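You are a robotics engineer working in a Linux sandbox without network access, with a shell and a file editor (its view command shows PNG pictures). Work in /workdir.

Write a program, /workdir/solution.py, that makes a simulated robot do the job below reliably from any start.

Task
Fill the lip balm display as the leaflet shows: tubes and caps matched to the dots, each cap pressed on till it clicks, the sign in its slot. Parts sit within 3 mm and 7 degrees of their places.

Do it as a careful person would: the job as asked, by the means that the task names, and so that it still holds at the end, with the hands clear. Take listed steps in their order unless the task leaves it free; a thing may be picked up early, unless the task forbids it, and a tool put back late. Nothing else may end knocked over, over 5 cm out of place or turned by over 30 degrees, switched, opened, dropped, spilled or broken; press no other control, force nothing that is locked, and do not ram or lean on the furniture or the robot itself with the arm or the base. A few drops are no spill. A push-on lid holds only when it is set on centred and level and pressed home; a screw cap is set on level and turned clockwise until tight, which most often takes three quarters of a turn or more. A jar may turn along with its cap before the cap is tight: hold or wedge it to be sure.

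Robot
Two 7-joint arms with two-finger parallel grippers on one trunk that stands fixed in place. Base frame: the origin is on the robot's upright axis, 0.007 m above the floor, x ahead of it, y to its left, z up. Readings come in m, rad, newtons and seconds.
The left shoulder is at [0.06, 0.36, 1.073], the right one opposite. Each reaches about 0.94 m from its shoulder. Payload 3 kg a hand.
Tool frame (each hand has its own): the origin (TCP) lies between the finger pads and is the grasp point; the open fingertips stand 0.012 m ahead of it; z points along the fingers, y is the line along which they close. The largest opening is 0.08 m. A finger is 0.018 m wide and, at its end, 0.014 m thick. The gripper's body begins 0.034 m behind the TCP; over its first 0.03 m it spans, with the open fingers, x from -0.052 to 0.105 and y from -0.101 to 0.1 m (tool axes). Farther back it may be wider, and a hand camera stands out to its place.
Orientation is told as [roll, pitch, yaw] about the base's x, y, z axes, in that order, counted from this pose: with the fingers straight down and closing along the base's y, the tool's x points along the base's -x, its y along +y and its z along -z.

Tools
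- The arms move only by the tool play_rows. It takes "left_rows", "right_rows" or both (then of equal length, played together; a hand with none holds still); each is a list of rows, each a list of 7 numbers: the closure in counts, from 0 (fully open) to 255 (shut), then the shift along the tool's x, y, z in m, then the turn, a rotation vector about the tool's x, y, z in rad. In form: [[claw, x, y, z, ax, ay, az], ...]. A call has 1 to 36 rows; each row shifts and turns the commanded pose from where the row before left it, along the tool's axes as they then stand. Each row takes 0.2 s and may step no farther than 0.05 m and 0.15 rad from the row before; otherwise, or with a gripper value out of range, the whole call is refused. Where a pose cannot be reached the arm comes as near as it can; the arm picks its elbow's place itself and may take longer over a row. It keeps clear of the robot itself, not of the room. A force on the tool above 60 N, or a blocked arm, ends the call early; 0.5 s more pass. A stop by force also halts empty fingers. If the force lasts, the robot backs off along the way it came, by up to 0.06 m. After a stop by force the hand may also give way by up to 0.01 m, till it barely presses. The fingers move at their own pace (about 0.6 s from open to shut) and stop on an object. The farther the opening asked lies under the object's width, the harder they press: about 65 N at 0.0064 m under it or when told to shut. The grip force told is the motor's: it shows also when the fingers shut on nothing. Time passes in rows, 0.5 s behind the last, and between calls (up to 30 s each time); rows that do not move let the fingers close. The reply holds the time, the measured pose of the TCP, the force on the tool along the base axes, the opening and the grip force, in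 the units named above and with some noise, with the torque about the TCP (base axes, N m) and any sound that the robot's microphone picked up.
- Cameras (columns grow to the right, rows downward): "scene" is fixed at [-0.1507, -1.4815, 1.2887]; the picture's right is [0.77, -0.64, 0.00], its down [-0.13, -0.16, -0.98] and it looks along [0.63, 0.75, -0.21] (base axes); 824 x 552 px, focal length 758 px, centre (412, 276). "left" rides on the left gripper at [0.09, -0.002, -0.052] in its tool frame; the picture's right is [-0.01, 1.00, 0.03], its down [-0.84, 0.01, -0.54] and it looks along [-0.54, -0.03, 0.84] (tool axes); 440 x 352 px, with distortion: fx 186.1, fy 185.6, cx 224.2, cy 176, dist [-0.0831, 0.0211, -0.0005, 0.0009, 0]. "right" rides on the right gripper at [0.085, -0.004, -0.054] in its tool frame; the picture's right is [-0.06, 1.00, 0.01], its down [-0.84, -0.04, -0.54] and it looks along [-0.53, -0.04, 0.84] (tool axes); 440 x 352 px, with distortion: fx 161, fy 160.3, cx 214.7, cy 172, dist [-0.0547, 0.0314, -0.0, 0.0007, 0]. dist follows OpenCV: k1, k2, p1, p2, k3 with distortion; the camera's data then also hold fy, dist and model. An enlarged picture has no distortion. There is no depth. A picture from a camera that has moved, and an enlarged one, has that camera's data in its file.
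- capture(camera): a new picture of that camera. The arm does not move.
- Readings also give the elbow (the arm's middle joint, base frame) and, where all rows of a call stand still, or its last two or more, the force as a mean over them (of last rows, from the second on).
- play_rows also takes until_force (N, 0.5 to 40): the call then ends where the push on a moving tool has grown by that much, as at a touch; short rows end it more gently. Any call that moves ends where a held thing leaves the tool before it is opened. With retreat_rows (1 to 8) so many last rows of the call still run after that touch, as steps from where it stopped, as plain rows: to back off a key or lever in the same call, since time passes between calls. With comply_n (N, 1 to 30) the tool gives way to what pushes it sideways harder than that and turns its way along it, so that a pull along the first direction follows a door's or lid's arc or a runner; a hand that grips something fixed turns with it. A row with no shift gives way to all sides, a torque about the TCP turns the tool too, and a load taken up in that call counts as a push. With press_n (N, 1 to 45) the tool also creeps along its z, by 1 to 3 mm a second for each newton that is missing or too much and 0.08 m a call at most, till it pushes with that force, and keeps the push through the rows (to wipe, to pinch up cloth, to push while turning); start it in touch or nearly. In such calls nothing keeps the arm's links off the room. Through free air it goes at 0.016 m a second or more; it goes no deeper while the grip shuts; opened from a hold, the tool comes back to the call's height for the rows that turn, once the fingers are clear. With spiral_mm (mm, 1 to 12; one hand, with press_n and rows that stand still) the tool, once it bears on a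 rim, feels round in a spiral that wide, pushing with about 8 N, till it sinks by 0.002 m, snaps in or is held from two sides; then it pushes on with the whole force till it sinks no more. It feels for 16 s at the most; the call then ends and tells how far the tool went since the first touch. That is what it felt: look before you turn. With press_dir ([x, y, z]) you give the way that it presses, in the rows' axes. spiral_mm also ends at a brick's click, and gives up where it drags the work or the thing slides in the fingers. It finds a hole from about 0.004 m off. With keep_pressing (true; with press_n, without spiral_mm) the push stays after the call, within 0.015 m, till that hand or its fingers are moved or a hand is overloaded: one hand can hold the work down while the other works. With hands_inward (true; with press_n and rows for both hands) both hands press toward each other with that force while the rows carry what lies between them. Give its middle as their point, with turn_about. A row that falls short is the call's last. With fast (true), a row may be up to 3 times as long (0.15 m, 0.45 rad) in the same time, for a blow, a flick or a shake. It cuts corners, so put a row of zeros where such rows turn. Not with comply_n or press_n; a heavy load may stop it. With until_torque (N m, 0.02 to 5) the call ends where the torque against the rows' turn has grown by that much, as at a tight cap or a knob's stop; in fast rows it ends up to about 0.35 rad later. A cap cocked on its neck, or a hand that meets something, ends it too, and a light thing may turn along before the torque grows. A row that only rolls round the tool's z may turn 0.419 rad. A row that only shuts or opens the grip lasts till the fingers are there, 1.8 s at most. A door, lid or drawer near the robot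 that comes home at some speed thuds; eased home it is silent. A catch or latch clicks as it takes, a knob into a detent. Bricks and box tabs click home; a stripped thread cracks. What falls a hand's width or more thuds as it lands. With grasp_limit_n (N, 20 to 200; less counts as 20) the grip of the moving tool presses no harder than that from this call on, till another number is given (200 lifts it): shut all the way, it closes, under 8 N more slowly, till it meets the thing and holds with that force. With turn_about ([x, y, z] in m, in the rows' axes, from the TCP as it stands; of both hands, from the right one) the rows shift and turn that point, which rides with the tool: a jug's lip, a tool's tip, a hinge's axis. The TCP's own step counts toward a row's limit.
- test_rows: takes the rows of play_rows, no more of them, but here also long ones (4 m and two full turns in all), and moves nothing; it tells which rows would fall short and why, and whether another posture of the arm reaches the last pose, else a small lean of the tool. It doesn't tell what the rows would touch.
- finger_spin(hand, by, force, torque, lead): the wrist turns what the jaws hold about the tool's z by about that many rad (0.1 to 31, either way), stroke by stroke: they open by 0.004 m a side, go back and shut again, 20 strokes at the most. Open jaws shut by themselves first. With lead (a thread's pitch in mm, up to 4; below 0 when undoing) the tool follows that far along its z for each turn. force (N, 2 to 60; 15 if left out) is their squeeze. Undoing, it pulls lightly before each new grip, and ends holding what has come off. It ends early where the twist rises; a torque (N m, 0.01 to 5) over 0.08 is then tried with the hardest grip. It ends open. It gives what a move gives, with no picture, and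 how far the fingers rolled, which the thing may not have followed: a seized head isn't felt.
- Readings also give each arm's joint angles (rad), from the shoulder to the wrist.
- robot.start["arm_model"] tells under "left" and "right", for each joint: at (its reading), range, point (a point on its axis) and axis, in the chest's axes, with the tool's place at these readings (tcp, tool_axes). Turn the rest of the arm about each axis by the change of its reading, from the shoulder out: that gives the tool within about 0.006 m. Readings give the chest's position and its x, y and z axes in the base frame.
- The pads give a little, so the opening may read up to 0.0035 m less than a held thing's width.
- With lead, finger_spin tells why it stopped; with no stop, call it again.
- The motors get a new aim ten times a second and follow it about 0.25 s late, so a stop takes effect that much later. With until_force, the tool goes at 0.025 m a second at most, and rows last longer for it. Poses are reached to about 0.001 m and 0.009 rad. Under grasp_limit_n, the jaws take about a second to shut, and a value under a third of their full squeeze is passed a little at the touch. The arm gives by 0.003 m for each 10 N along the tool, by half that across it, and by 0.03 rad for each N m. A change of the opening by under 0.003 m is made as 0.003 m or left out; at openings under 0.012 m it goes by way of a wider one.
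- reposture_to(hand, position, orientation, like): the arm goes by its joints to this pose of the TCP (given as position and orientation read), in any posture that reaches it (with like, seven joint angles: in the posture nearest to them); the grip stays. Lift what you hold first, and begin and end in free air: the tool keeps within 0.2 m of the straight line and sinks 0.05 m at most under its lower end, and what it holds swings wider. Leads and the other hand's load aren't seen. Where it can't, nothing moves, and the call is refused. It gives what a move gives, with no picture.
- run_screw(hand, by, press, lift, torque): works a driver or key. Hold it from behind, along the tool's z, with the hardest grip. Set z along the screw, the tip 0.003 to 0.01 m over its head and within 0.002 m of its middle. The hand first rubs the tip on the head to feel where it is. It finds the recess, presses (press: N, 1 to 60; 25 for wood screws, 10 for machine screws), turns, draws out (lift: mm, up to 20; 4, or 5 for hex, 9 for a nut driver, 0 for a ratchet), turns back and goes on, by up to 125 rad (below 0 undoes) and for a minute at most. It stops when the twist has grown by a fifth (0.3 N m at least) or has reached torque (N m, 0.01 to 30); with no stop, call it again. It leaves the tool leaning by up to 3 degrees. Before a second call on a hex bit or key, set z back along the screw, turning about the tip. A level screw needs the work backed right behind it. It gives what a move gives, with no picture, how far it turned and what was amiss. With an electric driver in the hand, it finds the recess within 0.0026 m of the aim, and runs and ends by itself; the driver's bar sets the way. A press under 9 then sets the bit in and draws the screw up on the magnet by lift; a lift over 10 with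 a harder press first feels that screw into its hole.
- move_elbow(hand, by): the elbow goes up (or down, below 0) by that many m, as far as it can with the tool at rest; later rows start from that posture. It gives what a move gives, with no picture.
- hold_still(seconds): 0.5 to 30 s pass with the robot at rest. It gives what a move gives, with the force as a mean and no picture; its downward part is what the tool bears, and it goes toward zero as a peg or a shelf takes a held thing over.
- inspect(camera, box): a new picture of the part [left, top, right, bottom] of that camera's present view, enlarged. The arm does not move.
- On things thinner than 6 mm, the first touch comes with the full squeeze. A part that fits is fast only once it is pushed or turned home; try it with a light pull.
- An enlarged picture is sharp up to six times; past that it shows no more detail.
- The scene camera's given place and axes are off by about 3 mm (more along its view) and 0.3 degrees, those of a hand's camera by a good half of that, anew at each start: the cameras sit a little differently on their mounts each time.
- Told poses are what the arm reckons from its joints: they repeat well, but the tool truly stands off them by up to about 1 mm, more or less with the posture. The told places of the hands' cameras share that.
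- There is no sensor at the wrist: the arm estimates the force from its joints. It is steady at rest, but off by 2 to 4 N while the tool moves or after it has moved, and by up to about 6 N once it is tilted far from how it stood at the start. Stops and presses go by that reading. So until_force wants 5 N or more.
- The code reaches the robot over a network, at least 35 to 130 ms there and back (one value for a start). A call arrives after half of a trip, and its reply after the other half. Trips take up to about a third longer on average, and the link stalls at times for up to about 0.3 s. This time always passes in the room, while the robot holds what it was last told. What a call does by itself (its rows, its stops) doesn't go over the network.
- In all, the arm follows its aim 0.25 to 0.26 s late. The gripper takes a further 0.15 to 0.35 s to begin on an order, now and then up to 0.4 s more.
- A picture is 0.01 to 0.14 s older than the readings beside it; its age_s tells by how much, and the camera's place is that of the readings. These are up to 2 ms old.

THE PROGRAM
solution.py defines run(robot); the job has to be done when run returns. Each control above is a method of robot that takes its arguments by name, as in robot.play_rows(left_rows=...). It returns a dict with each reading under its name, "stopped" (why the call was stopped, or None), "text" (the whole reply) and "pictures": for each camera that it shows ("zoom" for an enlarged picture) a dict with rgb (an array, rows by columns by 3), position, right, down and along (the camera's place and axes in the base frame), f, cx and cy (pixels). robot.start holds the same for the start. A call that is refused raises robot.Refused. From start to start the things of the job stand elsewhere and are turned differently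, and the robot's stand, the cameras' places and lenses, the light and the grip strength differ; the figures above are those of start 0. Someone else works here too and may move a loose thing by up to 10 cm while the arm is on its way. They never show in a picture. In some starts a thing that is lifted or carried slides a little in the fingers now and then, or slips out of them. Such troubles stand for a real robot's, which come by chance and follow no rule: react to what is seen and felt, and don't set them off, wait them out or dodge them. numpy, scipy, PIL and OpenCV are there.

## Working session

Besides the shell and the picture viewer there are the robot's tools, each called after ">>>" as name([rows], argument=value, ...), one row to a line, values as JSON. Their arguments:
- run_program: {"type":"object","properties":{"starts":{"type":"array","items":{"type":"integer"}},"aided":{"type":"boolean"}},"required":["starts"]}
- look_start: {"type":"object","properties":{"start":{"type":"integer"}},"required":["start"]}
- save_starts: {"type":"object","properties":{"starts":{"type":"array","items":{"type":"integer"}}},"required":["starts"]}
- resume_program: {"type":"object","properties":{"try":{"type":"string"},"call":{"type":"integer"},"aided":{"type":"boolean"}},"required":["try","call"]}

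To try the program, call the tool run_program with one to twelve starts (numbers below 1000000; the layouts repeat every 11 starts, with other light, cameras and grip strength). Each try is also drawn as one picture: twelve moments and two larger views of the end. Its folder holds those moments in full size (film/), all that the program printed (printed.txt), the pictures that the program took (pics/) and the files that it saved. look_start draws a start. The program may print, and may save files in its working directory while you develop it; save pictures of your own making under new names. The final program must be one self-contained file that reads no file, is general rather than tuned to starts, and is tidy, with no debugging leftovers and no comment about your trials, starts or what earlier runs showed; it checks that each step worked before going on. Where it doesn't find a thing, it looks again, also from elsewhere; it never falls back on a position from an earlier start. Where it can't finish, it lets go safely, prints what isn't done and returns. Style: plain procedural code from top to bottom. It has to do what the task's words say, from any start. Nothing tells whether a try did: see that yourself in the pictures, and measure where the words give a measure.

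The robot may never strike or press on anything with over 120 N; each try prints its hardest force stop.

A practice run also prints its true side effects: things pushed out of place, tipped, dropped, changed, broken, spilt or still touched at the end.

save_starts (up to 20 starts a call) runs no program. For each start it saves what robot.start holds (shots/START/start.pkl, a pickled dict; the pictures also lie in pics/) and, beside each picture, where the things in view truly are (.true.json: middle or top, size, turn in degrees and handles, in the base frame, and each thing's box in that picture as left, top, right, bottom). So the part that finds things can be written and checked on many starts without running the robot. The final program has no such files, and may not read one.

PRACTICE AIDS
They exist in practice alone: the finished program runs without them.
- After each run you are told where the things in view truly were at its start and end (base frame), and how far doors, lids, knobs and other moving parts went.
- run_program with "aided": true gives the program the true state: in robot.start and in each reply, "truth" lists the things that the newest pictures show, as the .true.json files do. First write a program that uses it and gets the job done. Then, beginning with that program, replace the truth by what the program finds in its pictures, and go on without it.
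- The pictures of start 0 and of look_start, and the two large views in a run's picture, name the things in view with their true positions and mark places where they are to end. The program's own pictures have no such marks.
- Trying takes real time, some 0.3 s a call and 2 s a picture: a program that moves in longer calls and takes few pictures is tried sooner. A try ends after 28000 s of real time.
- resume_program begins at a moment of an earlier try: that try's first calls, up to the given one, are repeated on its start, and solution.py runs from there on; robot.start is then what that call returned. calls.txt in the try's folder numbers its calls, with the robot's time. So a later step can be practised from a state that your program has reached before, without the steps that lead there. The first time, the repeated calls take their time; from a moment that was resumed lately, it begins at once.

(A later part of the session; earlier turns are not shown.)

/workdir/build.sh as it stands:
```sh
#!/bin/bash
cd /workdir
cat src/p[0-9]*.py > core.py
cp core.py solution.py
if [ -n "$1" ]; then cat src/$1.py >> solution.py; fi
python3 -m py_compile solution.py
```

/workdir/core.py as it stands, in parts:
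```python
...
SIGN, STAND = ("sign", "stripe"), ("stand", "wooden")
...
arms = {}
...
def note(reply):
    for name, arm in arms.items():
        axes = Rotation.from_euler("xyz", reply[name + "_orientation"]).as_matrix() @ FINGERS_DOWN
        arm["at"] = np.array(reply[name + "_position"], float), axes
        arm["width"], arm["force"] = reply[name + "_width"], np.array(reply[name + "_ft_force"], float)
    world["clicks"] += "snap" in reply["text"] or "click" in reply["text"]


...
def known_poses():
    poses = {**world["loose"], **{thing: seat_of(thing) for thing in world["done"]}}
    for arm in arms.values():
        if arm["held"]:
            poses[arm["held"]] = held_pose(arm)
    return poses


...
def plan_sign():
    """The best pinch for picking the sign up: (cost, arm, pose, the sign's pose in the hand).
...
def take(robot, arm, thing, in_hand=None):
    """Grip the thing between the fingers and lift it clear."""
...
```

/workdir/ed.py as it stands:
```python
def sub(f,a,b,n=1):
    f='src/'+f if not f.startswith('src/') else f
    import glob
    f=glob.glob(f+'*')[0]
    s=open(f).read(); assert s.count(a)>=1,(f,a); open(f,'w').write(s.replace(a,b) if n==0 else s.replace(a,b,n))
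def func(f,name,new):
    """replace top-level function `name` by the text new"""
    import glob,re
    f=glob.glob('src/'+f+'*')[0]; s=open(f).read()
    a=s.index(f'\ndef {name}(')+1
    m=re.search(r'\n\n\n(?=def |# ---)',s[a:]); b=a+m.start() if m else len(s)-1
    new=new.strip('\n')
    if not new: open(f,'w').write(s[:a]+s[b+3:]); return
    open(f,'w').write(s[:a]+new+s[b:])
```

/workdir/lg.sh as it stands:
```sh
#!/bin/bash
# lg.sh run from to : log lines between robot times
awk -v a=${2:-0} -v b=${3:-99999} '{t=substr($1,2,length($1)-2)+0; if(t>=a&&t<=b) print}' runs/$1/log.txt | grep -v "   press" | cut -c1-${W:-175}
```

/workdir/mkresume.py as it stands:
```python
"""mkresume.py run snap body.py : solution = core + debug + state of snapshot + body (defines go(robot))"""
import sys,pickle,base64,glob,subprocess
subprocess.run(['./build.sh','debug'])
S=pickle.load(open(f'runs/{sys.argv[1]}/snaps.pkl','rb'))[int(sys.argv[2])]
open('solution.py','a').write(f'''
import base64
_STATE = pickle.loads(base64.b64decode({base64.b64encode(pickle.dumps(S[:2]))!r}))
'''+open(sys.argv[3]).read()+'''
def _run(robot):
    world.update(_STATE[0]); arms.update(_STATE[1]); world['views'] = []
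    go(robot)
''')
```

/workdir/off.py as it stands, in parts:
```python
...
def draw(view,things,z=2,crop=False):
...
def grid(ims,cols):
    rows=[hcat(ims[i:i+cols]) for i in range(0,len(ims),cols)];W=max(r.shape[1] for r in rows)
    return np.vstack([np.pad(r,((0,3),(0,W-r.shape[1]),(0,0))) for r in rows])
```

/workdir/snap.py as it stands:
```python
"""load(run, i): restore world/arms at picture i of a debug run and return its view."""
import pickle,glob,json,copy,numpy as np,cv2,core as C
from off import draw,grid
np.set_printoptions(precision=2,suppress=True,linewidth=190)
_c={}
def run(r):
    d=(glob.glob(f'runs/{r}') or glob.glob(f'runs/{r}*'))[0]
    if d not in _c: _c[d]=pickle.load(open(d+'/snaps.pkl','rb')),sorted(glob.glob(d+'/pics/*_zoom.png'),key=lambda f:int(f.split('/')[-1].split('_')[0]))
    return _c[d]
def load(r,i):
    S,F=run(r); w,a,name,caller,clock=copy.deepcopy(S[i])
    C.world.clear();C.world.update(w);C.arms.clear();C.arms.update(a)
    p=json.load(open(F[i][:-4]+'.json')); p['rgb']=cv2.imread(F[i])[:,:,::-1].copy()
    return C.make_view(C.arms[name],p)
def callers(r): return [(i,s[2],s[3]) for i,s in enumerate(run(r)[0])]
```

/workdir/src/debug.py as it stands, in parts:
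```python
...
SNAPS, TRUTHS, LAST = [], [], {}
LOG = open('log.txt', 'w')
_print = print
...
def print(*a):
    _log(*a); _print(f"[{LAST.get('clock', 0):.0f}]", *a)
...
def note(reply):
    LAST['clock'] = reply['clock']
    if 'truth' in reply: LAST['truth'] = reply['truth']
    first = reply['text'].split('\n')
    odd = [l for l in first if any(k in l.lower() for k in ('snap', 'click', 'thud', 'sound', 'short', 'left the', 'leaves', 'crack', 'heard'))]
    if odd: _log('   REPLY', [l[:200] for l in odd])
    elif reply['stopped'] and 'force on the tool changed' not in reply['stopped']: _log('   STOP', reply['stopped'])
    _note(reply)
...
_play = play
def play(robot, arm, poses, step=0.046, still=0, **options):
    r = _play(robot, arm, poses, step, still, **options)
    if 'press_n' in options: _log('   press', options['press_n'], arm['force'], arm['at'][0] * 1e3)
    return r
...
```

>>> run_program(starts=[22,23,24,25,26,27,28,29,30,31], aided=true)

```text
start 22: the program ran to its end; ended at 584 s after 409 calls; force stops 0; side effects: none; picture: runs/022_start22/film.png
truly, at the start (base frame, m): lip balm display stand middle [0.767, -0.03, 0.771], turned -112.0 degrees; open lip balm tube middle [0.774, 0.243, 0.773], turned -137.0 degrees; open lip balm tube middle [0.762, 0.142, 0.773], turned -21.0 degrees; open lip balm tube middle [0.752, 0.208, 0.773], turned -92.0 degrees; open lip balm tube middle [0.822, 0.182, 0.773], turned -41.0 degrees; open lip balm tube middle [0.851, 0.2, 0.773], turned 37.0 degrees; open lip balm tube middle [0.821, 0.139, 0.773], turned 179.0 degrees; open lip balm tube middle [0.846, 0.29, 0.773], turned -151.0 degrees; header sign middle [0.831, -0.288, 0.785], turned 85.0 degrees; lip balm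 cap middle [0.778, -0.325, 0.752], turned -119.0 degrees; lip balm cap middle [0.763, -0.206, 0.752], turned -35.0 degrees; lip balm cap middle [0.713, -0.217, 0.752], turned 14.0 degrees; lip balm cap middle [0.74, -0.354, 0.752], turned -17.0 degrees; lip balm cap middle [0.777, -0.242, 0.752], turned 148.0 degrees; lip balm cap middle [0.698, -0.308, 0.752], turned -150.0 degrees; lip balm cap middle [0.693, -0.27, 0.752], turned -51.0 degrees
truly, at the end (base frame, m): lip balm display stand middle [0.767, -0.029, 0.771], turned -112.0 degrees; open lip balm tube middle [0.801, 0.027, 0.8], turned -87.0 degrees; open lip balm tube middle [0.785, -0.013, 0.8], turned 59.0 degrees; open lip balm tube middle [0.767, -0.053, 0.8], turned -103.0 degrees; open lip balm tube middle [0.752, -0.092, 0.8], turned -173.0 degrees; open lip balm tube middle [0.753, 0.023, 0.785], turned 27.0 degrees; open lip balm tube middle [0.737, -0.016, 0.785], turned -120.0 degrees; open lip balm tube middle [0.72, -0.057, 0.785], turned -101.0 degrees; header sign middle [0.81, -0.047, 0.825], turned 68.0 degrees; lip balm cap middle [0.801, 0.027, 0.827], turned -119.0 degrees; lip balm cap middle [0.785, -0.013, 0.827], turned 64.0 degrees; lip balm cap middle [0.767, -0.053, 0.827], turned 24.0 degrees; lip balm cap middle [0.752, -0.092, 0.827], turned 2.0 degrees; lip balm cap middle [0.753, 0.023, 0.812], turned 158.0 degrees; lip balm cap middle [0.737, -0.016, 0.812], turned 161.0 degrees; lip balm cap middle [0.72, -0.057, 0.812], turned -90.0 degrees
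[584] The display is filled.

start 23: the program ran to its end; ended at 569 s after 391 calls; force stops 0; side effects: none; picture: runs/022_start23/film.png
truly, at the start (base frame, m): lip balm display stand middle [0.787, -0.039, 0.786], turned -98.0 degrees; open lip balm tube middle [0.794, 0.172, 0.789], turned 98.0 degrees; open lip balm tube middle [0.839, 0.158, 0.789], turned -33.0 degrees; open lip balm tube middle [0.757, 0.129, 0.789], turned 79.0 degrees; open lip balm tube middle [0.818, 0.133, 0.789], turned 124.0 degrees; open lip balm tube middle [0.829, 0.277, 0.789], turned -45.0 degrees; open lip balm tube middle [0.846, 0.187, 0.789], turned 54.0 degrees; open lip balm tube middle [0.782, 0.236, 0.789], turned -155.0 degrees; header sign middle [0.872, -0.28, 0.8], turned 86.0 degrees; lip balm cap middle [0.733, -0.292, 0.768], turned -12.0 degrees; lip balm cap middle [0.793, -0.263, 0.768], turned 147.0 degrees; lip balm cap middle [0.815, -0.284, 0.768], turned -39.0 degrees; lip balm cap middle [0.801, -0.331, 0.768], turned -44.0 degrees; lip balm cap middle [0.812, -0.215, 0.768], turned 47.0 degrees; lip balm cap middle [0.741, -0.205, 0.768], turned -52.0 degrees; lip balm cap middle [0.751, -0.338, 0.768], turned 105.0 degrees
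truly, at the end (base frame, m): lip balm display stand middle [0.787, -0.039, 0.786], turned -98.0 degrees; open lip balm tube middle [0.805, 0.022, 0.814], turned 128.0 degrees; open lip balm tube middle [0.799, -0.019, 0.814], turned -144.0 degrees; open lip balm tube middle [0.793, -0.06, 0.814], turned 99.0 degrees; open lip balm tube middle [0.788, -0.102, 0.814], turned 94.0 degrees; open lip balm tube middle [0.761, 0.007, 0.8], turned -5.0 degrees; open lip balm tube middle [0.755, -0.034, 0.8], turned 134.0 degrees; open lip balm tube middle [0.75, -0.075, 0.8], turned 125.0 degrees; header sign middle [0.829, -0.045, 0.839], turned 82.0 degrees; lip balm cap middle [0.805, 0.022, 0.84], turned -32.0 degrees; lip balm cap middle [0.799, -0.019, 0.84], turned -152.0 degrees; lip balm cap middle [0.793, -0.06, 0.84], turned 9.0 degrees; lip balm cap middle [0.788, -0.102, 0.84], turned -24.0 degrees; lip balm cap middle [0.761, 0.007, 0.826], turned 77.0 degrees; lip balm cap middle [0.755, -0.034, 0.826], turned -81.0 degrees; lip balm cap middle [0.75, -0.075, 0.826], turned 83.0 degrees
[569] The display is filled.

start 24: the program ran to its end; ended at 676 s after 443 calls; force stops 0; side effects: none; picture: runs/022_start24/film.png
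truly, at the start (base frame, m): lip balm display stand middle [0.781, -0.066, 0.779], turned -86.0 degrees; open lip balm tube middle [0.83, 0.206, 0.781], turned 36.0 degrees; open lip balm tube middle [0.777, 0.201, 0.781], turned 22.0 degrees; open lip balm tube middle [0.752, 0.128, 0.781], turned -92.0 degrees; open lip balm tube middle [0.762, 0.245, 0.781], turned 90.0 degrees; open lip balm tube middle [0.836, 0.166, 0.781], turned -56.0 degrees; open lip balm tube middle [0.872, 0.232, 0.781], turned 47.0 degrees; open lip balm tube middle [0.841, 0.094, 0.781], turned 68.0 degrees; header sign middle [0.871, -0.317, 0.793], turned 85.0 degrees; lip balm cap middle [0.804, -0.244, 0.759], turned -143.0 degrees; lip balm cap middle [0.784, -0.379, 0.759], turned 60.0 degrees; lip balm cap middle [0.734, -0.291, 0.759], turned 77.0 degrees; lip balm cap middle [0.789, -0.289, 0.759], turned 2.0 degrees; lip balm cap middle [0.762, -0.337, 0.759], turned 62.0 degrees; lip balm cap middle [0.76, -0.252, 0.759], turned 116.0 degrees; lip balm cap middle [0.813, -0.33, 0.759], turned -159.0 degrees
truly, at the end (base frame, m): lip balm display stand middle [0.779, -0.067, 0.779], turned -87.0 degrees; open lip balm tube middle [0.785, -0.001, 0.808], turned -45.0 degrees; open lip balm tube middle [0.787, -0.044, 0.808], turned 31.0 degrees; open lip balm tube middle [0.79, -0.088, 0.808], turned -94.0 degrees; open lip balm tube middle [0.793, -0.132, 0.808], turned 40.0 degrees; open lip balm tube middle [0.742, -0.025, 0.793], turned -17.0 degrees; open lip balm tube middle [0.745, -0.069, 0.793], turned 37.0 degrees; open lip balm tube middle [0.747, -0.112, 0.793], turned 150.0 degrees; header sign middle [0.824, -0.065, 0.834], turned 93.0 degrees; lip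 balm cap middle [0.785, -0.001, 0.836], turned -103.0 degrees; lip balm cap middle [0.787, -0.044, 0.836], turned 42.0 degrees; lip balm cap middle [0.79, -0.088, 0.836], turned 86.0 degrees; lip balm cap middle [0.793, -0.132, 0.836], turned 73.0 degrees; lip balm cap middle [0.742, -0.025, 0.821], turned 22.0 degrees; lip balm cap middle [0.745, -0.069, 0.821], turned 106.0 degrees; lip balm cap middle [0.747, -0.112, 0.821], turned -139.0 degrees
[262] Trouble: the yellow cap is not under the hand
[617] Trouble: the right arm fell 13 mm short
[676] The display is filled.

start 25: the program ran to its end; ended at 697 s after 450 calls; force stops 0; side effects: none; picture: runs/022_start25/film.png
truly, at the start (base frame, m): lip balm display stand middle [0.766, 0.146, 0.768], turned -104.0 degrees; open lip balm tube middle [0.812, 0.296, 0.77], turned -9.0 degrees; open lip balm tube middle [0.797, 0.347, 0.77], turned -14.0 degrees; open lip balm tube middle [0.758, 0.278, 0.77], turned -57.0 degrees; open lip balm tube middle [0.796, 0.375, 0.77], turned 63.0 degrees; open lip balm tube middle [0.716, 0.385, 0.77], turned -31.0 degrees; open lip balm tube middle [0.73, 0.328, 0.77], turned 132.0 degrees; open lip balm tube middle [0.793, 0.423, 0.77], turned -102.0 degrees; header sign middle [0.866, -0.101, 0.781], turned 105.0 degrees; lip balm cap middle [0.749, -0.086, 0.75], turned -110.0 degrees; lip balm cap middle [0.838, -0.078, 0.75], turned 151.0 degrees; lip balm cap middle [0.827, -0.112, 0.75], turned -169.0 degrees; lip balm cap middle [0.825, -0.033, 0.75], turned -74.0 degrees; lip balm cap middle [0.755, -0.155, 0.75], turned 165.0 degrees; lip balm cap middle [0.83, -0.15, 0.75], turned 38.0 degrees; lip balm cap middle [0.742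, -0.056, 0.75], turned 103.0 degrees
truly, at the end (base frame, m): lip balm display stand middle [0.772, 0.146, 0.768], turned -103.0 degrees; open lip balm tube middle [0.795, 0.203, 0.795], turned 11.0 degrees; open lip balm tube middle [0.786, 0.163, 0.795], turned 6.0 degrees; open lip balm tube middle [0.777, 0.124, 0.795], turned -67.0 degrees; open lip balm tube middle [0.767, 0.084, 0.795], turned 44.0 degrees; open lip balm tube middle [0.751, 0.192, 0.781], turned 0.0 degrees; open lip balm tube middle [0.742, 0.153, 0.781], turned -168.0 degrees; open lip balm tube middle [0.732, 0.113, 0.781], turned -40.0 degrees; header sign middle [0.813, 0.136, 0.819], turned 77.0 degrees; lip balm cap middle [0.795, 0.203, 0.821], turned -119.0 degrees; lip balm cap middle [0.786, 0.163, 0.821], turned 121.0 degrees; lip balm cap middle [0.777, 0.124, 0.821], turned -128.0 degrees; lip balm cap middle [0.767, 0.084, 0.821], turned -61.0 degrees; lip balm cap middle [0.751, 0.192, 0.807], turned 176.0 degrees; lip balm cap middle [0.742, 0.153, 0.807], turned 10.0 degrees; lip balm cap middle [0.732, 0.113, 0.807], turned 154.0 degrees
[697] The display is filled.

start 26: the program ran to its end; ended at 636 s after 446 calls; force stops 0; side effects: none; picture: runs/022_start26/film.png
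truly, at the start (base frame, m): lip balm display stand middle [0.789, -0.059, 0.768], turned -88.0 degrees; open lip balm tube middle [0.775, 0.138, 0.77], turned 13.0 degrees; open lip balm tube middle [0.836, 0.194, 0.77], turned -87.0 degrees; open lip balm tube middle [0.835, 0.128, 0.77], turned 104.0 degrees; open lip balm tube middle [0.791, 0.224, 0.77], turned 121.0 degrees; open lip balm tube middle [0.826, 0.099, 0.77], turned -141.0 degrees; open lip balm tube middle [0.846, 0.243, 0.77], turned 126.0 degrees; open lip balm tube middle [0.747, 0.11, 0.77], turned 33.0 degrees; header sign middle [0.851, -0.303, 0.781], turned 84.0 degrees; lip balm cap middle [0.784, -0.276, 0.75], turned 54.0 degrees; lip balm cap middle [0.774, -0.344, 0.75], turned -77.0 degrees; lip balm cap middle [0.73, -0.301, 0.75], turned -96.0 degrees; lip balm cap middle [0.737, -0.222, 0.75], turned -64.0 degrees; lip balm cap middle [0.724, -0.357, 0.75], turned 82.0 degrees; lip balm cap middle [0.783, -0.385, 0.75], turned 115.0 degrees; lip balm cap middle [0.807, -0.226, 0.75], turned 74.0 degrees
truly, at the end (base frame, m): lip balm display stand middle [0.789, -0.059, 0.768], turned -88.0 degrees; open lip balm tube middle [0.796, 0.003, 0.795], turned -17.0 degrees; open lip balm tube middle [0.798, -0.038, 0.795], turned -148.0 degrees; open lip balm tube middle [0.799, -0.079, 0.795], turned 134.0 degrees; open lip balm tube middle [0.801, -0.119, 0.795], turned 141.0 degrees; open lip balm tube middle [0.756, -0.019, 0.781], turned -92.0 degrees; open lip balm tube middle [0.758, -0.06, 0.781], turned 116.0 degrees; open lip balm tube middle [0.759, -0.101, 0.781], turned 43.0 degrees; header sign middle [0.831, -0.057, 0.819], turned 92.0 degrees; lip balm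 cap middle [0.796, 0.003, 0.821], turned 84.0 degrees; lip balm cap middle [0.798, -0.038, 0.821], turned 2.0 degrees; lip balm cap middle [0.799, -0.079, 0.821], turned -96.0 degrees; lip balm cap middle [0.801, -0.119, 0.821], turned -63.0 degrees; lip balm cap middle [0.756, -0.019, 0.807], turned 32.0 degrees; lip balm cap middle [0.758, -0.06, 0.807], turned 122.0 degrees; lip balm cap middle [0.759, -0.101, 0.807], turned 114.0 degrees
[470] Trouble: the purple cap is not under the hand
[636] The display is filled.

start 27: the program ran to its end; ended at 902 s after 595 calls; force stops 0; side effects: none; picture: runs/022_start27/film.png
truly, at the start (base frame, m): lip balm display stand middle [0.806, 0.038, 0.778], turned -108.0 degrees; open lip balm tube middle [0.803, 0.223, 0.781], turned 99.0 degrees; open lip balm tube middle [0.753, 0.185, 0.781], turned -32.0 degrees; open lip balm tube middle [0.806, 0.336, 0.781], turned 117.0 degrees; open lip balm tube middle [0.824, 0.18, 0.781], turned 97.0 degrees; open lip balm tube middle [0.745, 0.255, 0.781], turned 178.0 degrees; open lip balm tube middle [0.826, 0.277, 0.781], turned -143.0 degrees; open lip balm tube middle [0.766, 0.303, 0.781], turned -157.0 degrees; header sign middle [0.865, -0.219, 0.792], turned 90.0 degrees; lip balm cap middle [0.793, -0.163, 0.76], turned -117.0 degrees; lip balm cap middle [0.821, -0.142, 0.76], turned 30.0 degrees; lip balm cap middle [0.801, -0.25, 0.76], turned -165.0 degrees; lip balm cap middle [0.746, -0.151, 0.76], turned -77.0 degrees; lip balm cap middle [0.727, -0.203, 0.76], turned -132.0 degrees; lip balm cap middle [0.82, -0.297, 0.76], turned 11.0 degrees; lip balm cap middle [0.756, -0.264, 0.76], turned -61.0 degrees
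truly, at the end (base frame, m): lip balm display stand middle [0.806, 0.038, 0.778], turned -108.0 degrees; open lip balm tube middle [0.835, 0.094, 0.806], turned 80.0 degrees; open lip balm tube middle [0.822, 0.054, 0.806], turned 49.0 degrees; open lip balm tube middle [0.809, 0.015, 0.806], turned 107.0 degrees; open lip balm tube middle [0.796, -0.023, 0.806], turned 97.0 degrees; open lip balm tube middle [0.789, 0.087, 0.792], turned -142.0 degrees; open lip balm tube middle [0.775, 0.048, 0.792], turned -87.0 degrees; open lip balm tube middle [0.762, 0.009, 0.792], turned -97.0 degrees; header sign middle [0.865, -0.219, 0.792], turned 90.0 degrees; lip balm cap middle [0.835, 0.094, 0.832], turned -18.0 degrees; lip balm cap middle [0.822, 0.054, 0.832], turned 120.0 degrees; lip balm cap middle [0.809, 0.015, 0.832], turned -152.0 degrees; lip balm cap middle [0.796, -0.023, 0.832], turned 55.0 degrees; lip balm cap middle [0.789, 0.087, 0.818], turned -172.0 degrees; lip balm cap middle [0.681, 0.021, 0.76], turned 5.0 degrees; lip balm cap middle [0.756, -0.264, 0.76], turned -61.0 degrees
[328] Trouble: the right arm fell 5 mm short
[452] Trouble: the purple tube is no longer between the fingers
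[618] Trouble: the right arm fell 72 mm short
[652] Trouble: the right arm fell 72 mm short
[705] Trouble: the right arm fell 54 mm short
[737] Trouble: the right arm fell 71 mm short
[790] Trouble: the right arm fell 53 mm short
[823] Trouble: the right arm fell 73 mm short
[878] Trouble: the right arm fell 53 mm short
[902] Not done: purple cap, pink cap, sign

start 28: the program ran to its end; ended at 1023 s after 640 calls; force stops 0; side effects: none; picture: runs/022_start28/film.png
truly, at the start (base frame, m): lip balm display stand middle [0.785, 0.104, 0.767], turned -103.0 degrees; open lip balm tube middle [0.808, 0.308, 0.77], turned -42.0 degrees; open lip balm tube middle [0.805, 0.412, 0.77], turned 148.0 degrees; open lip balm tube middle [0.729, 0.369, 0.77], turned 146.0 degrees; open lip balm tube middle [0.801, 0.278, 0.77], turned -171.0 degrees; open lip balm tube middle [0.73, 0.318, 0.77], turned -125.0 degrees; open lip balm tube middle [0.734, 0.42, 0.77], turned -43.0 degrees; open lip balm tube middle [0.775, 0.385, 0.77], turned 174.0 degrees; header sign middle [0.887, -0.112, 0.781], turned 93.0 degrees; lip balm cap middle [0.825, -0.069, 0.748], turned -64.0 degrees; lip balm cap middle [0.753, -0.18, 0.748], turned -54.0 degrees; lip balm cap middle [0.779, -0.103, 0.748], turned 154.0 degrees; lip balm cap middle [0.803, -0.04, 0.748], turned 104.0 degrees; lip balm cap middle [0.751, -0.061, 0.748], turned 144.0 degrees; lip balm cap middle [0.812, -0.178, 0.748], turned -101.0 degrees; lip balm cap middle [0.806, -0.125, 0.748], turned -167.0 degrees
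truly, at the end (base frame, m): lip balm display stand middle [0.792, 0.047, 0.767], turned -105.0 degrees; open lip balm tube middle [0.819, 0.106, 0.796], turned 17.0 degrees; open lip balm tube middle [0.807, 0.065, 0.796], turned 77.0 degrees; open lip balm tube middle [0.796, 0.024, 0.796], turned -167.0 degrees; open lip balm tube middle [0.785, -0.017, 0.796], turned 177.0 degrees; open lip balm tube middle [0.772, 0.097, 0.781], turned 93.0 degrees; open lip balm tube middle [0.761, 0.056, 0.781], turned 5.0 degrees; open lip balm tube middle [0.749, 0.015, 0.781], turned -128.0 degrees; header sign middle [0.696, -0.3, 0.74], turned 93.0 degrees; lip balm cap middle [0.819, 0.106, 0.823], turned 67.0 degrees; lip balm cap middle [0.807, 0.065, 0.823], turned 48.0 degrees; lip balm cap middle [0.796, 0.024, 0.823], turned -168.0 degrees; lip balm cap middle [0.785, -0.017, 0.823], turned 121.0 degrees; lip balm cap middle [0.772, 0.097, 0.808], turned 123.0 degrees; lip balm cap middle [0.761, 0.056, 0.808], turned -144.0 degrees; lip balm cap middle [0.749, 0.015, 0.808], turned 154.0 degrees
[303] Trouble: the pink cap is no longer where it was
[700] Trouble: the fingers did not close on the sign
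[752] Trouble: the right arm fell 6 mm short
[793] Trouble: the right arm fell 15 mm short
[832] Trouble: the right arm fell 12 mm short
[855] Trouble: the sign is no longer between the fingers
[923] Trouble: not found: sign
[1003] Trouble: not found: sign
[1023] Not done: sign

start 29: the program ran to its end; ended at 606 s after 420 calls; force stops 0; side effects: none; picture: runs/022_start29/film.png
truly, at the start (base frame, m): lip balm display stand middle [0.779, -0.002, 0.771], turned -77.0 degrees; open lip balm tube middle [0.77, 0.301, 0.773], turned 19.0 degrees; open lip balm tube middle [0.832, 0.223, 0.773], turned 135.0 degrees; open lip balm tube middle [0.816, 0.263, 0.773], turned -124.0 degrees; open lip balm tube middle [0.769, 0.25, 0.773], turned -51.0 degrees; open lip balm tube middle [0.763, 0.222, 0.773], turned 151.0 degrees; open lip balm tube middle [0.83, 0.172, 0.773], turned 88.0 degrees; open lip balm tube middle [0.817, 0.306, 0.773], turned 150.0 degrees; header sign middle [0.881, -0.231, 0.785], turned 88.0 degrees; lip balm cap middle [0.725, -0.225, 0.752], turned -6.0 degrees; lip balm cap middle [0.723, -0.276, 0.752], turned -68.0 degrees; lip balm cap middle [0.75, -0.15, 0.752], turned -78.0 degrees; lip balm cap middle [0.796, -0.292, 0.752], turned 21.0 degrees; lip balm cap middle [0.813, -0.269, 0.752], turned 102.0 degrees; lip balm cap middle [0.806, -0.15, 0.752], turned -61.0 degrees; lip balm cap middle [0.8, -0.19, 0.752], turned -128.0 degrees
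truly, at the end (base frame, m): lip balm display stand middle [0.783, -0.016, 0.771], turned -77.0 degrees; open lip balm tube middle [0.778, 0.049, 0.8], turned 50.0 degrees; open lip balm tube middle [0.788, 0.007, 0.8], turned 145.0 degrees; open lip balm tube middle [0.797, -0.035, 0.8], turned -54.0 degrees; open lip balm tube middle [0.807, -0.077, 0.8], turned 8.0 degrees; open lip balm tube middle [0.741, 0.019, 0.785], turned 41.0 degrees; open lip balm tube middle [0.751, -0.024, 0.785], turned 77.0 degrees; open lip balm tube middle [0.76, -0.065, 0.785], turned 109.0 degrees; header sign middle [0.826, -0.007, 0.825], turned 103.0 degrees; lip balm cap middle [0.778, 0.049, 0.827], turned -4.0 degrees; lip balm cap middle [0.788, 0.007, 0.827], turned -54.0 degrees; lip balm cap middle [0.797, -0.035, 0.827], turned -82.0 degrees; lip balm cap middle [0.807, -0.077, 0.827], turned 31.0 degrees; lip balm cap middle [0.741, 0.019, 0.812], turned 73.0 degrees; lip balm cap middle [0.751, -0.024, 0.812], turned -122.0 degrees; lip balm cap middle [0.76, -0.065, 0.812], turned -108.0 degrees
[518] Trouble: the right arm fell 7 mm short
[606] The display is filled.

start 30: the program ran to its end; ended at 709 s after 447 calls; force stops 0; side effects: none; picture: runs/022_start30/film.png
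truly, at the start (base frame, m): lip balm display stand middle [0.806, 0.076, 0.766], turned -69.0 degrees; open lip balm tube middle [0.74, 0.222, 0.769], turned -2.0 degrees; open lip balm tube middle [0.805, 0.33, 0.769], turned -77.0 degrees; open lip balm tube middle [0.77, 0.25, 0.769], turned 163.0 degrees; open lip balm tube middle [0.813, 0.267, 0.769], turned 147.0 degrees; open lip balm tube middle [0.8, 0.209, 0.769], turned 143.0 degrees; open lip balm tube middle [0.82, 0.298, 0.769], turned -81.0 degrees; open lip balm tube middle [0.778, 0.302, 0.769], turned -102.0 degrees; header sign middle [0.904, -0.167, 0.78], turned 93.0 degrees; lip balm cap middle [0.76, -0.21, 0.748], turned 176.0 degrees; lip balm cap middle [0.819, -0.114, 0.748], turned 91.0 degrees; lip balm cap middle [0.837, -0.27, 0.748], turned 179.0 degrees; lip balm cap middle [0.802, -0.196, 0.748], turned -119.0 degrees; lip balm cap middle [0.75, -0.171, 0.748], turned -117.0 degrees; lip balm cap middle [0.823, -0.169, 0.748], turned -154.0 degrees; lip balm cap middle [0.754, -0.133, 0.748], turned 101.0 degrees
truly, at the end (base frame, m): lip balm display stand middle [0.806, 0.076, 0.766], turned -69.0 degrees; open lip balm tube middle [0.793, 0.136, 0.794], turned 99.0 degrees; open lip balm tube middle [0.808, 0.098, 0.794], turned -8.0 degrees; open lip balm tube middle [0.823, 0.06, 0.794], turned -107.0 degrees; open lip balm tube middle [0.837, 0.022, 0.794], turned -153.0 degrees; open lip balm tube middle [0.762, 0.103, 0.78], turned 43.0 degrees; open lip balm tube middle [0.777, 0.065, 0.78], turned -61.0 degrees; open lip balm tube middle [0.791, 0.027, 0.78], turned -174.0 degrees; header sign middle [0.847, 0.091, 0.818], turned 111.0 degrees; lip balm cap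 middle [0.793, 0.136, 0.819], turned -113.0 degrees; lip balm cap middle [0.808, 0.098, 0.819], turned -161.0 degrees; lip balm cap middle [0.823, 0.06, 0.819], turned -131.0 degrees; lip balm cap middle [0.837, 0.022, 0.819], turned -149.0 degrees; lip balm cap middle [0.762, 0.103, 0.806], turned -157.0 degrees; lip balm cap middle [0.777, 0.065, 0.806], turned -134.0 degrees; lip balm cap middle [0.791, 0.027, 0.806], turned 73.0 degrees
[709] The display is filled.

start 31: the program ran to its end; ended at 705 s after 455 calls; force stops 0; side effects: none; picture: runs/022_start31/film.png
truly, at the start (base frame, m): lip balm display stand middle [0.779, -0.052, 0.782], turned -107.0 degrees; open lip balm tube middle [0.823, 0.117, 0.785], turned 73.0 degrees; open lip balm tube middle [0.763, 0.122, 0.785], turned 154.0 degrees; open lip balm tube middle [0.835, 0.266, 0.785], turned 154.0 degrees; open lip balm tube middle [0.813, 0.24, 0.785], turned -121.0 degrees; open lip balm tube middle [0.767, 0.267, 0.785], turned 63.0 degrees; open lip balm tube middle [0.767, 0.196, 0.785], turned -86.0 degrees; open lip balm tube middle [0.839, 0.15, 0.785], turned -178.0 degrees; header sign middle [0.838, -0.284, 0.796], turned 80.0 degrees; lip balm cap middle [0.707, -0.257, 0.763], turned -56.0 degrees; lip balm cap middle [0.796, -0.34, 0.763], turned -27.0 degrees; lip balm cap middle [0.727, -0.3, 0.763], turned -110.0 degrees; lip balm cap middle [0.777, -0.196, 0.763], turned -134.0 degrees; lip balm cap middle [0.798, -0.259, 0.763], turned 153.0 degrees; lip balm cap middle [0.766, -0.301, 0.763], turned 96.0 degrees; lip balm cap middle [0.722, -0.204, 0.763], turned -75.0 degrees
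truly, at the end (base frame, m): lip balm display stand middle [0.779, -0.052, 0.782], turned -107.0 degrees; open lip balm tube middle [0.807, 0.006, 0.811], turned 14.0 degrees; open lip balm tube middle [0.794, -0.035, 0.811], turned 154.0 degrees; open lip balm tube middle [0.782, -0.075, 0.811], turned 149.0 degrees; open lip balm tube middle [0.771, -0.115, 0.811], turned -135.0 degrees; open lip balm tube middle [0.76, -0.002, 0.796], turned 95.0 degrees; open lip balm tube middle [0.748, -0.043, 0.796], turned -16.0 degrees; open lip balm tube middle [0.736, -0.083, 0.796], turned -130.0 degrees; header sign middle [0.821, -0.064, 0.836], turned 73.0 degrees; lip balm cap middle [0.807, 0.006, 0.837], turned -109.0 degrees; lip balm cap middle [0.794, -0.035, 0.837], turned 18.0 degrees; lip balm cap middle [0.782, -0.075, 0.837], turned -80.0 degrees; lip balm cap middle [0.771, -0.115, 0.837], turned -15.0 degrees; lip balm cap middle [0.76, -0.002, 0.823], turned 151.0 degrees; lip balm cap middle [0.748, -0.043, 0.823], turned 85.0 degrees; lip balm cap middle [0.736, -0.083, 0.823], turned -116.0 degrees
[111] Trouble: the yellow tube is no longer between the fingers
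[186] Trouble: the green tube is no longer between the fingers
[705] The display is filled.
```

```bash
cd /workdir; W=230 ./lg.sh 022_start27 575 660; echo; W=230 ./lg.sh 022_start27 305 330; echo;  W=200 ./lg.sh 022_start28 660 860
```

```text
[584] confirm_seated #113 ('cap', 'blue') [0.97 0.88 0.99] [0.34 0.39]
[592]    REPLY ['heard: snap']
[594] press_cap #113 ('cap', 'blue') ok
[594] plan_part #113 ('cap', 'purple') cost=1.0 right p=[ 819.8  -297.68  767.5 ] spin=70 tilt=15 stretch=0.664
[613] take #115 ('cap', 'purple') w=15.2 in_hand=[ 2.74 -0.   16.64] ang=-14.7
[617]    REPLY ['right hand out of reach, approached as far as the arm can: row 17 (row 17: joint 1 at its end (1 is at the shoulder); short by 0.022 m and 0.052 rad)']
[618]    REPLY ['right hand out of reach, approached as far as the arm can: row 1 (row 1: joint 1 at its end (1 is at the shoulder); short by 0.024 m and 0.07 rad)']
[618]    REPLY ['right hand out of reach, approached as far as the arm can: row 1 (row 1: joint 1 at its end (1 is at the shoulder); short by 0.024 m and 0.07 rad)']
[618] Trouble: the right arm fell 72 mm short
[640] find_things #127 0.77 views=12
[640] survey #127 mat=0.7522 k=0.9353 stand=[805.82  37.91 751.51] -18.3 loose=2 lying=[] errors=[]
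[650]    REPLY ['right hand out of reach, approached as far as the arm can: row 16 (row 16: joint 1 at its end (1 is at the shoulder); short by 0.024 m and 0.035 rad)']
[651]    REPLY ['right hand out of reach, approached as far as the arm can: row 1 (row 1: joint 1 at its end (1 is at the shoulder); short by 0.024 m and 0.035 rad)']
[652]    REPLY ['right hand out of reach, approached as far as the arm can: row 1 (row 1: joint 1 at its end (1 is at the shoulder); short by 0.024 m and 0.035 rad)']
[652] Trouble: the right arm fell 72 mm short

[307]    REPLY ['heard: snap']
[309] press_cap #55 ('cap', 'yellow') ok
[309] plan_part #55 ('cap', 'green') cost=0.2 right p=[ 744.64 -152.15  767.41] spin=60 tilt=10 stretch=0.613
[322] take #57 ('cap', 'green') w=14.7 in_hand=[ 2.94 -0.   16.5 ] ang=-10.1
[325] measure_in_hand #58 True in_hand=[-0.5   0.05 17.61] ang=6.1 err=[ 0.15  0.37 -0.1 ] true tilt=0 mine=16.1
[327]    REPLY ['right hand out of reach, approached as far as the arm can: row 3 (row 3: the arm is stretched; short by 0.004 m and 0.087 rad)']
[327]    REPLY ['right hand out of reach, approached as far as the arm can: row 1 (row 1: the arm is stretched; short by 0.005 m and 0.105 rad)']
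[328]    REPLY ['right hand out of reach, approached as far as the arm can: row 1 (row 1: the arm is stretched; short by 0.005 m and 0.105 rad)']
[328] Trouble: the right arm fell 5 mm short

[660] take #117 ('cap', 'pink') w=15.3 in_hand=[ 2.65 -0.   16.51] ang=-10.0
[664] measure_in_hand #118 True in_hand=[ 2.98 -0.14 16.67] ang=-10.1 err=[-1.57 -0.36  0.58] true tilt=0 mine=0.2
[666] measure_in_hand #120 True in_hand=[ 3.1  -0.05 16.56] ang=-10.1 err=[-1.63 -0.33  0.27] true tilt=0 mine=0.2
[669] line_up #120 off=[0.13 0.21 5.17] vs seat=[-1.1  -0.43  0.4 ] right p=[740.7  70.5 835. ] spin=22 tilt=10 stretch=0.686
[671] push_in #120 True off=[  0.75   0.74 -13.18] F=[1.7 3.7 2.8]
[674] plan_press #120 ('cap', 'pink') cost=1.1 right p=[744.82  72.45 830.95] spin=30 tilt=10 stretch=0.690
[676] confirm_seated #121 ('cap', 'pink') [-0.28 -0.17  1.82] [-0.05 -0.17]
[680]    REPLY ['heard: snap']
[682] press_cap #121 ('cap', 'pink') ok
[682] plan_sign #121 cost=17.9 right p=[ 882.   -163.99  810.56] spin=99 tilt=36 stretch=0.700 [-7.05  0.   87.77] slot=(np.float64(2.555279758994467), 0.05235987755982989)
[700] Trouble: the fingers did not close on the sign
[723] find_things #135 0.75 views=12
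[723] survey #135 mat=0.7386 k=0.9658 stand=[781.54 104.79 740.01] -13.3 loose=1 lying=[] errors=[(('sign', 'stripe'), 4.0)]
[723] plan_sign #135 cost=14.5 right p=[ 877.41 -162.49  809.74] spin=98 tilt=35 stretch=0.699 [-7.05  0.   87.77] slot=(np.float64(2.1570344352363993), 0.0)
[752] Trouble: the right arm fell 6 mm short
[777] find_things #149 1.00 views=12
[777] survey #149 mat=0.7386 k=0.9658 stand=[789.51  47.45 739.65] -15.2 loose=0 lying=[] errors=[]
[793] Trouble: the right arm fell 15 mm short
[817] find_things #162 1.00 views=12
[817] survey #162 mat=0.7386 k=0.9658 stand=[789.6   47.67 739.76] -15.2 loose=0 lying=[] errors=[]
[832] Trouble: the right arm fell 12 mm short
[855]    REPLY ['heard: thud', 'stopped in row 8 (right hand): the held thing left the tool; the commanded pose is now the measured one']
[855] Trouble: the sign is no longer between the fingers
```

```bash
cd /workdir && W=200 ./lg.sh 022_start29 470 545; echo; W=200 ./lg.sh 022_start24 570 640; echo; W=200 ./lg.sh 022_start25 660 700; grep -h "survey" runs/022_start28/log.txt | cut -c1-100
```

```text
[476] take #88 ('cap', 'pink') w=15.5 in_hand=[ 3.83 -0.   16.71] ang=-14.8
[480] measure_in_hand #89 True in_hand=[ 3.75 -0.09 16.47] ang=-14.8 err=[-0.86 -1.31 -0.45] true tilt=0 mine=0.1
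[481] measure_in_hand #91 True in_hand=[ 3.83 -0.03 16.37] ang=-14.8 err=[-0.37 -1.45  0.22] true tilt=0 mine=0.0
[484] line_up #91 off=[ 0.28 -0.57  4.31] vs seat=[-0.76 -0.2   0.53] right p=[754.8 -54.2 838.1] spin=50 tilt=15 stretch=0.629
[486] push_in #91 True off=[  0.74  -0.47 -13.7 ] F=[ 0.3 -0.7  4.5]
[490] plan_press #91 ('cap', 'pink') cost=0.0 right p=[755.61 -53.09 834.02] spin=70 tilt=0 stretch=0.673
[494] confirm_seated #92 ('cap', 'pink') [ 0.12 -0.47  1.85] [-0.06 -0.2 ]
[499]    REPLY ['heard: snap']
[500] press_cap #92 ('cap', 'pink') ok
[500] plan_sign #92 cost=11.1 right p=[ 866.15 -281.13  814.08] spin=89 tilt=16 stretch=0.682 [-35.91   0.    81.19] slot=(np.float64(12.768422223109889), 0.20943951023931956)
[518] Trouble: the right arm fell 7 mm short
[539] find_things #106 1.00 views=12
[539] survey #106 mat=0.7418 k=0.9774 stand=[782.73 -15.7  740.91] 13.0 loose=0 lying=[] errors=[]

[570] take #104 ('cap', 'pink') w=15.9 in_hand=[ 3.48 -0.   17.06] ang=-14.8
[574] measure_in_hand #105 True in_hand=[ 3.47  0.07 16.94] ang=-14.8 err=[-1.93 -1.89 -0.1 ] true tilt=0 mine=0.3
[576] measure_in_hand #107 True in_hand=[ 3.39  0.1  16.96] ang=-14.8 err=[-1.79 -1.71 -0.5 ] true tilt=0 mine=0.3
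[578] line_up #107 off=[-0.12  0.04  5.95] vs seat=[-0.03  0.11  0.26] right p=[ 748.2 -113.6  848.2] spin=40 tilt=15 stretch=0.598
[580] push_in #107 True off=[  0.93   0.15 -13.36] F=[-0.1 -1.4  3.2]
[585] plan_press #107 ('cap', 'pink') cost=0.0 right p=[ 749.03 -112.92  842.38] spin=60 tilt=0 stretch=0.644
[589] confirm_seated #108 ('cap', 'pink') [ 0.97 -0.49  2.78] [0.06 0.05]
[597]    REPLY ['heard: snap']
[599] press_cap #108 ('cap', 'pink') ok
[599] plan_sign #108 cost=4.0 right p=[ 853.71 -367.84  823.18] spin=86 tilt=21 stretch=0.687 [-22.17   0.    87.45] slot=(np.float64(1.4355607761873301), 0.0)
[617] Trouble: the right arm fell 13 mm short
[637] find_things #122 1.00 views=12
[637] survey #122 mat=0.7498 k=0.9916 stand=[778.69 -67.05 749.13] 3.3 loose=0 lying=[] errors=[]

[664] hand_over #101 w=0.0022
[675] measure_sign_in_hand #103 in_hand=[ 7.39  0.   83.43] ang=-39.9 err=[ 0.86  2.52 -0.09] true tilt=0 mine=0.2
[675] corner_depths #103 [-30.23 -30.26] at [-0.29  1.25 30.25] F=[ 1.2 -0.6  2.2]
[677] measure_sign_in_hand #105 in_hand=[ 6.88  0.   82.94] ang=-39.8 err=[ 0.16  2.88 -0.21] true tilt=4 mine=4.0
[677] corner_depths #105 [-17.26  -8.22] at [-1.01 -2.83 12.74] F=[0.9 0.  2.1]
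[677] measure_near_end #105 in_hand=[ 6.88  0.26 82.94] ang=-39.8
[680] measure_sign_in_hand #106 in_hand=[ 7.01  0.26 82.83] ang=-39.9 err=[0.63 2.83 0.68] true tilt=4 mine=3.9
[680] corner_depths #106 [-4.04  4.81] at [ 0.44 -2.49 -0.39] F=[ 1.9 -0.7  2.6]
[683] measure_sign_in_hand #107 in_hand=[ 7.19  0.26 83.29] ang=-39.7 err=[0.73 2.38 0.26] true tilt=0 mine=0.3
[683] corner_depths #107 [16.86 16.93] at [  0.69  -0.14 -16.89] F=[ 0.  -1.5  6.7]
[683] enter_slot #107 True lean=0 aside=0.0
[688] insert_sign #107 [ 0.69 -0.14 -0.29] F=[1.9 0.2 0.5]
[688] confirm_sign #109 done
[697] The display is filled.
[697] real 912 cpu 26 pictures 110
[47] survey #25 mat=0.7386 k=0.9658 stand=[781.88 105.05 739.93] -13.2 loose=15 lying=[] errors=[(('
[324] survey #70 mat=0.7386 k=0.9658 stand=[781.49 105.02 740.22] -13.2 loose=9 lying=[] errors=[]
[723] survey #135 mat=0.7386 k=0.9658 stand=[781.54 104.79 740.01] -13.3 loose=1 lying=[] errors=[((
[777] survey #149 mat=0.7386 k=0.9658 stand=[789.51  47.45 739.65] -15.2 loose=0 lying=[] errors=[]
[817] survey #162 mat=0.7386 k=0.9658 stand=[789.6   47.67 739.76] -15.2 loose=0 lying=[] errors=[]
[923] survey #202 mat=0.7386 k=0.9658 stand=[789.67  47.97 739.56] -15.3 loose=0 lying=[] errors=[]
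[1003] survey #232 mat=0.7386 k=0.9658 stand=[789.66  47.83 739.66] -15.2 loose=0 lying=[] errors=[]
```

```bash
cd /workdir && ls runs/022_start28/film; awk '$2>=499 && $2<=530' runs/022_start29/calls.txt | tr '\n' ';'; echo; awk '$2>=681 && $2<=760' runs/022_start28/calls.txt | tr '\n' ';'; grep -h "plan_sign" runs/022_*/log.txt | cut -c1-110; ./build.sh; cat > t_a.py <<'E'
import snap,cv2,numpy as np,core as C
ims=[]
for r,i in (('022_start29',93),('022_start29',94),('022_start29',98),('022_start28',123),('022_start28',127),('022_start28',137),('022_start28',138),('022_start28',141)):
    v=snap.load(r,i); ims.append(snap.draw(v,{C.SIGN:C.known_poses()[C.SIGN]},1))
cv2.imwrite('v/a.png',snap.grid(ims,4))
E
python3 t_a.py
```

```text
00_0s.png
01_68s.png
02_93s.png
03_135s.png
04_193s.png
05_242s.png
06_338s.png
07_417s.png
08_575s.png
09_790s.png
10_885s.png
11_1023s.png
349 500.4 s play_rows;350 503.5 s play_rows;351 504.6 s play_rows;352 504.6 s inspect;353 506.2 s play_rows;354 506.2 s inspect;355 507.4 s play_rows;356 509.3 s play_rows;357 511.1 s play_rows;358 512.2 s play_rows;359 513.4 s play_rows;360 515.5 s play_rows;361 516.7 s play_rows;362 517.8 s play_rows;363 523.4 s play_rows;364 524.5 s play_rows;365 528.1 s play_rows;366 529.2 s play_rows;367 529.3 s inspect;368 529.3 s inspect;369 529.4 s inspect;
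419 682.3 s play_rows;420 687.0 s play_rows;421 688.2 s play_rows;422 688.3 s inspect;423 690.0 s play_rows;424 690.1 s inspect;425 691.2 s play_rows;426 693.2 s play_rows;427 694.9 s play_rows;428 696.1 s play_rows;429 697.4 s play_rows;430 698.6 s play_rows;431 700.2 s play_rows;432 705.7 s play_rows;433 707.0 s play_rows;434 710.6 s play_rows;435 711.9 s play_rows;436 712.0 s inspect;437 712.2 s inspect;438 712.3 s inspect;439 715.8 s play_rows;440 715.9 s inspect;441 716.1 s inspect;442 716.2 s inspect;443 718.7 s play_rows;444 719.9 s play_rows;445 720.2 s inspect;446 720.3 s inspect;447 720.5 s inspect;448 722.9 s play_rows;449 723.1 s inspect;450 723.2 s inspect;451 723.4 s inspect;452 730.4 s play_rows;453 731.7 s play_rows;454 738.7 s play_rows;455 738.9 s inspect;456 740.5 s play_rows;457 740.7 s inspect;458 741.8 s play_rows;459 743.8 s play_rows;460 745.4 s play_rows;461 746.7 s play_rows;462 747.9 s play_rows;463 750.0 s play_rows;464 751.2 s play_rows;465 752.5 s play_rows;466 758.7 s play_rows;467 760.0 s play_rows;[534] plan_sign #92 cost=0.9 right p=[ 825.26 -290.24  815.26] spin=86 tilt=20 stretch=0.662 [23.97 -0.   69.2
[520] plan_sign #92 cost=5.4 right p=[ 855.38 -328.41  827.41] spin=88 tilt=22 stretch=0.674 [-21.04   0.    8
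[599] plan_sign #108 cost=4.0 right p=[ 853.71 -367.84  823.18] spin=86 tilt=21 stretch=0.687 [-22.17   0.    
[604] plan_sign #98 cost=16.5 right p=[ 874.14 -145.95  810.15] spin=105 tilt=18 stretch=0.700 [-46.12   0.   
[584] plan_sign #108 cost=6.5 right p=[ 833.47 -348.8   810.44] spin=85 tilt=21 stretch=0.659 [-20.64   0.    
[682] plan_sign #121 cost=17.9 right p=[ 882.   -163.99  810.56] spin=99 tilt=36 stretch=0.700 [-7.05  0.   87
[723] plan_sign #135 cost=14.5 right p=[ 877.41 -162.49  809.74] spin=98 tilt=35 stretch=0.699 [-7.05  0.   87
[500] plan_sign #92 cost=11.1 right p=[ 866.15 -281.13  814.08] spin=89 tilt=16 stretch=0.682 [-35.91   0.    
[621] plan_sign #94 cost=19.3 right p=[ 901.39 -213.66  807.82] spin=95 tilt=21 stretch=0.711 [-33.99   0.    
[656] plan_sign #118 cost=1.2 right p=[ 824.99 -332.45  825.49] spin=81 tilt=10 stretch=0.666 [-35.17   0.    
```

View /workdir/v/a.png

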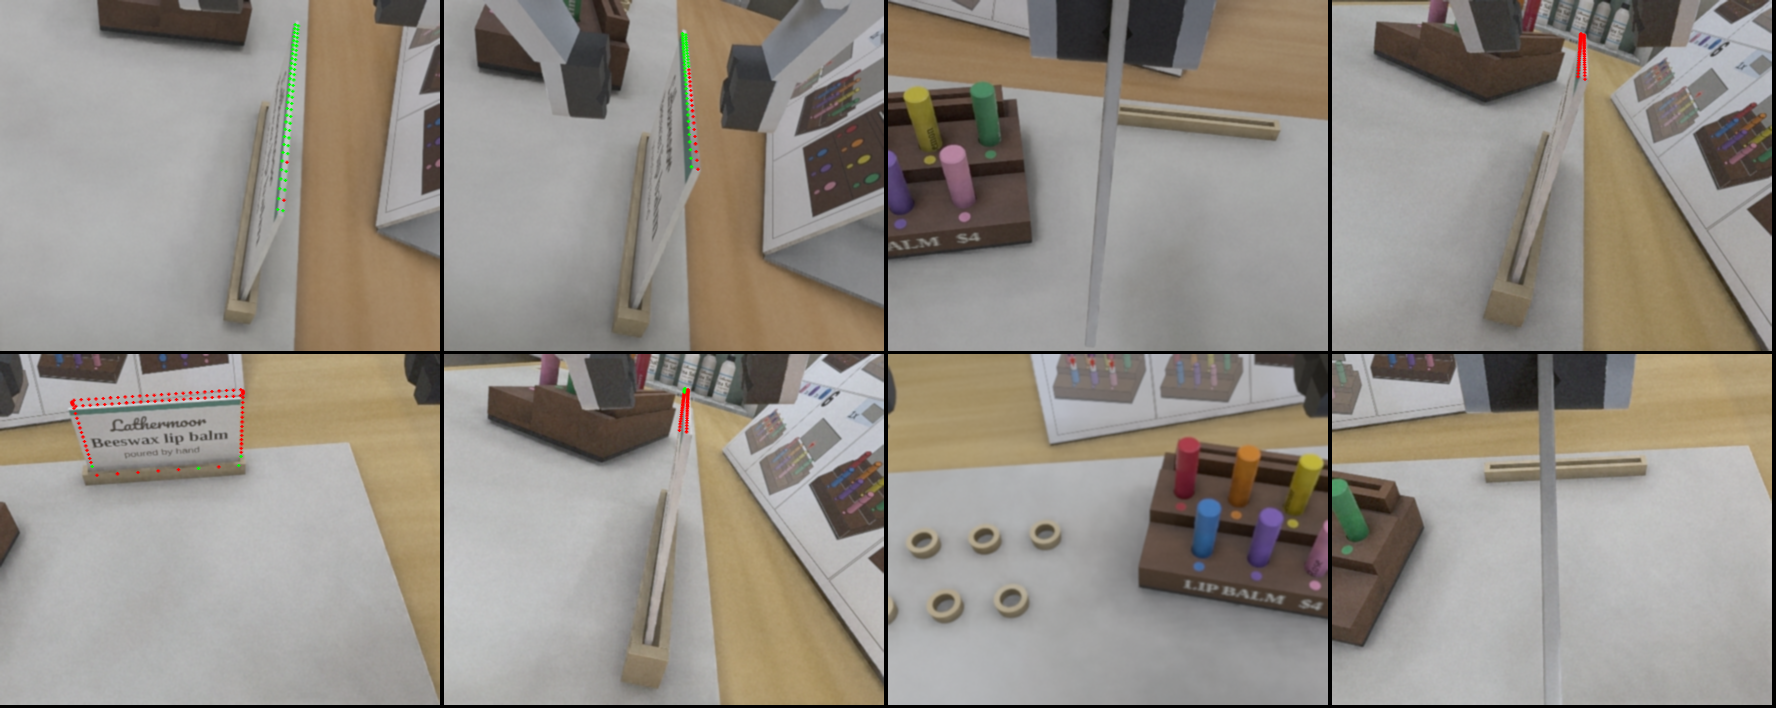

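```bash
cd /workdir && python3 - <<'E'
from ed import *
sub('debug','''    r = _play(robot, arm, poses, step, still, **options)
''','''    want = (poses or [arm['aim']])[-1]
    try: r = _play(robot, arm, poses, step, still, **options)
    finally:
        rep = LAST['reply']; st = traceback.extract_stack()
        extra = [l for l in rep['text'].split('\\n') if not l.startswith(('left_', 'right_', 'clock', 'chest'))]
        _print(f"[{LAST['clock']:.1f}] {'>'.join(s.name for s in st[-4:-1] if s.name != 'g')} {arm['name'][0]} at={arm['at'][0] * 1e3} miss={(arm['at'][0] - want[0]) * 1e3} {np.degrees(Rotation.from_matrix(arm['at'][1] @ want[1].T).as_rotvec()).round(1)} F={arm['force']} T={np.array(rep[arm['name'] + '_ft_torque'])} w={arm['width'] * 1e3:.1f} g={rep[arm['name'] + '_gripper_force']} q={np.array(rep[arm['name'] + '_joint angles'])} {extra}", file=MOVES, flush=True)
''')
sub('debug',"LOG = open('log.txt', 'w')","LOG, MOVES = open('log.txt', 'w'), open('moves.txt', 'w')")
sub('debug',"    LAST['clock'] = reply['clock']\n","    LAST['clock'], LAST['reply'] = reply['clock'], reply\n")
E
cat > b1.py <<'E'
def go(robot):
    note(robot.start)
    arm = arms['right']; arm['aim'] = arm['at']
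    _, _, _, in_hand = plan_sign()
    try: take(robot, arm, SIGN, in_hand)
    except RuntimeError as e: print(e)
E
python3 mkresume.py 022_start29 94 b1.py
```

```text
(no output)
```

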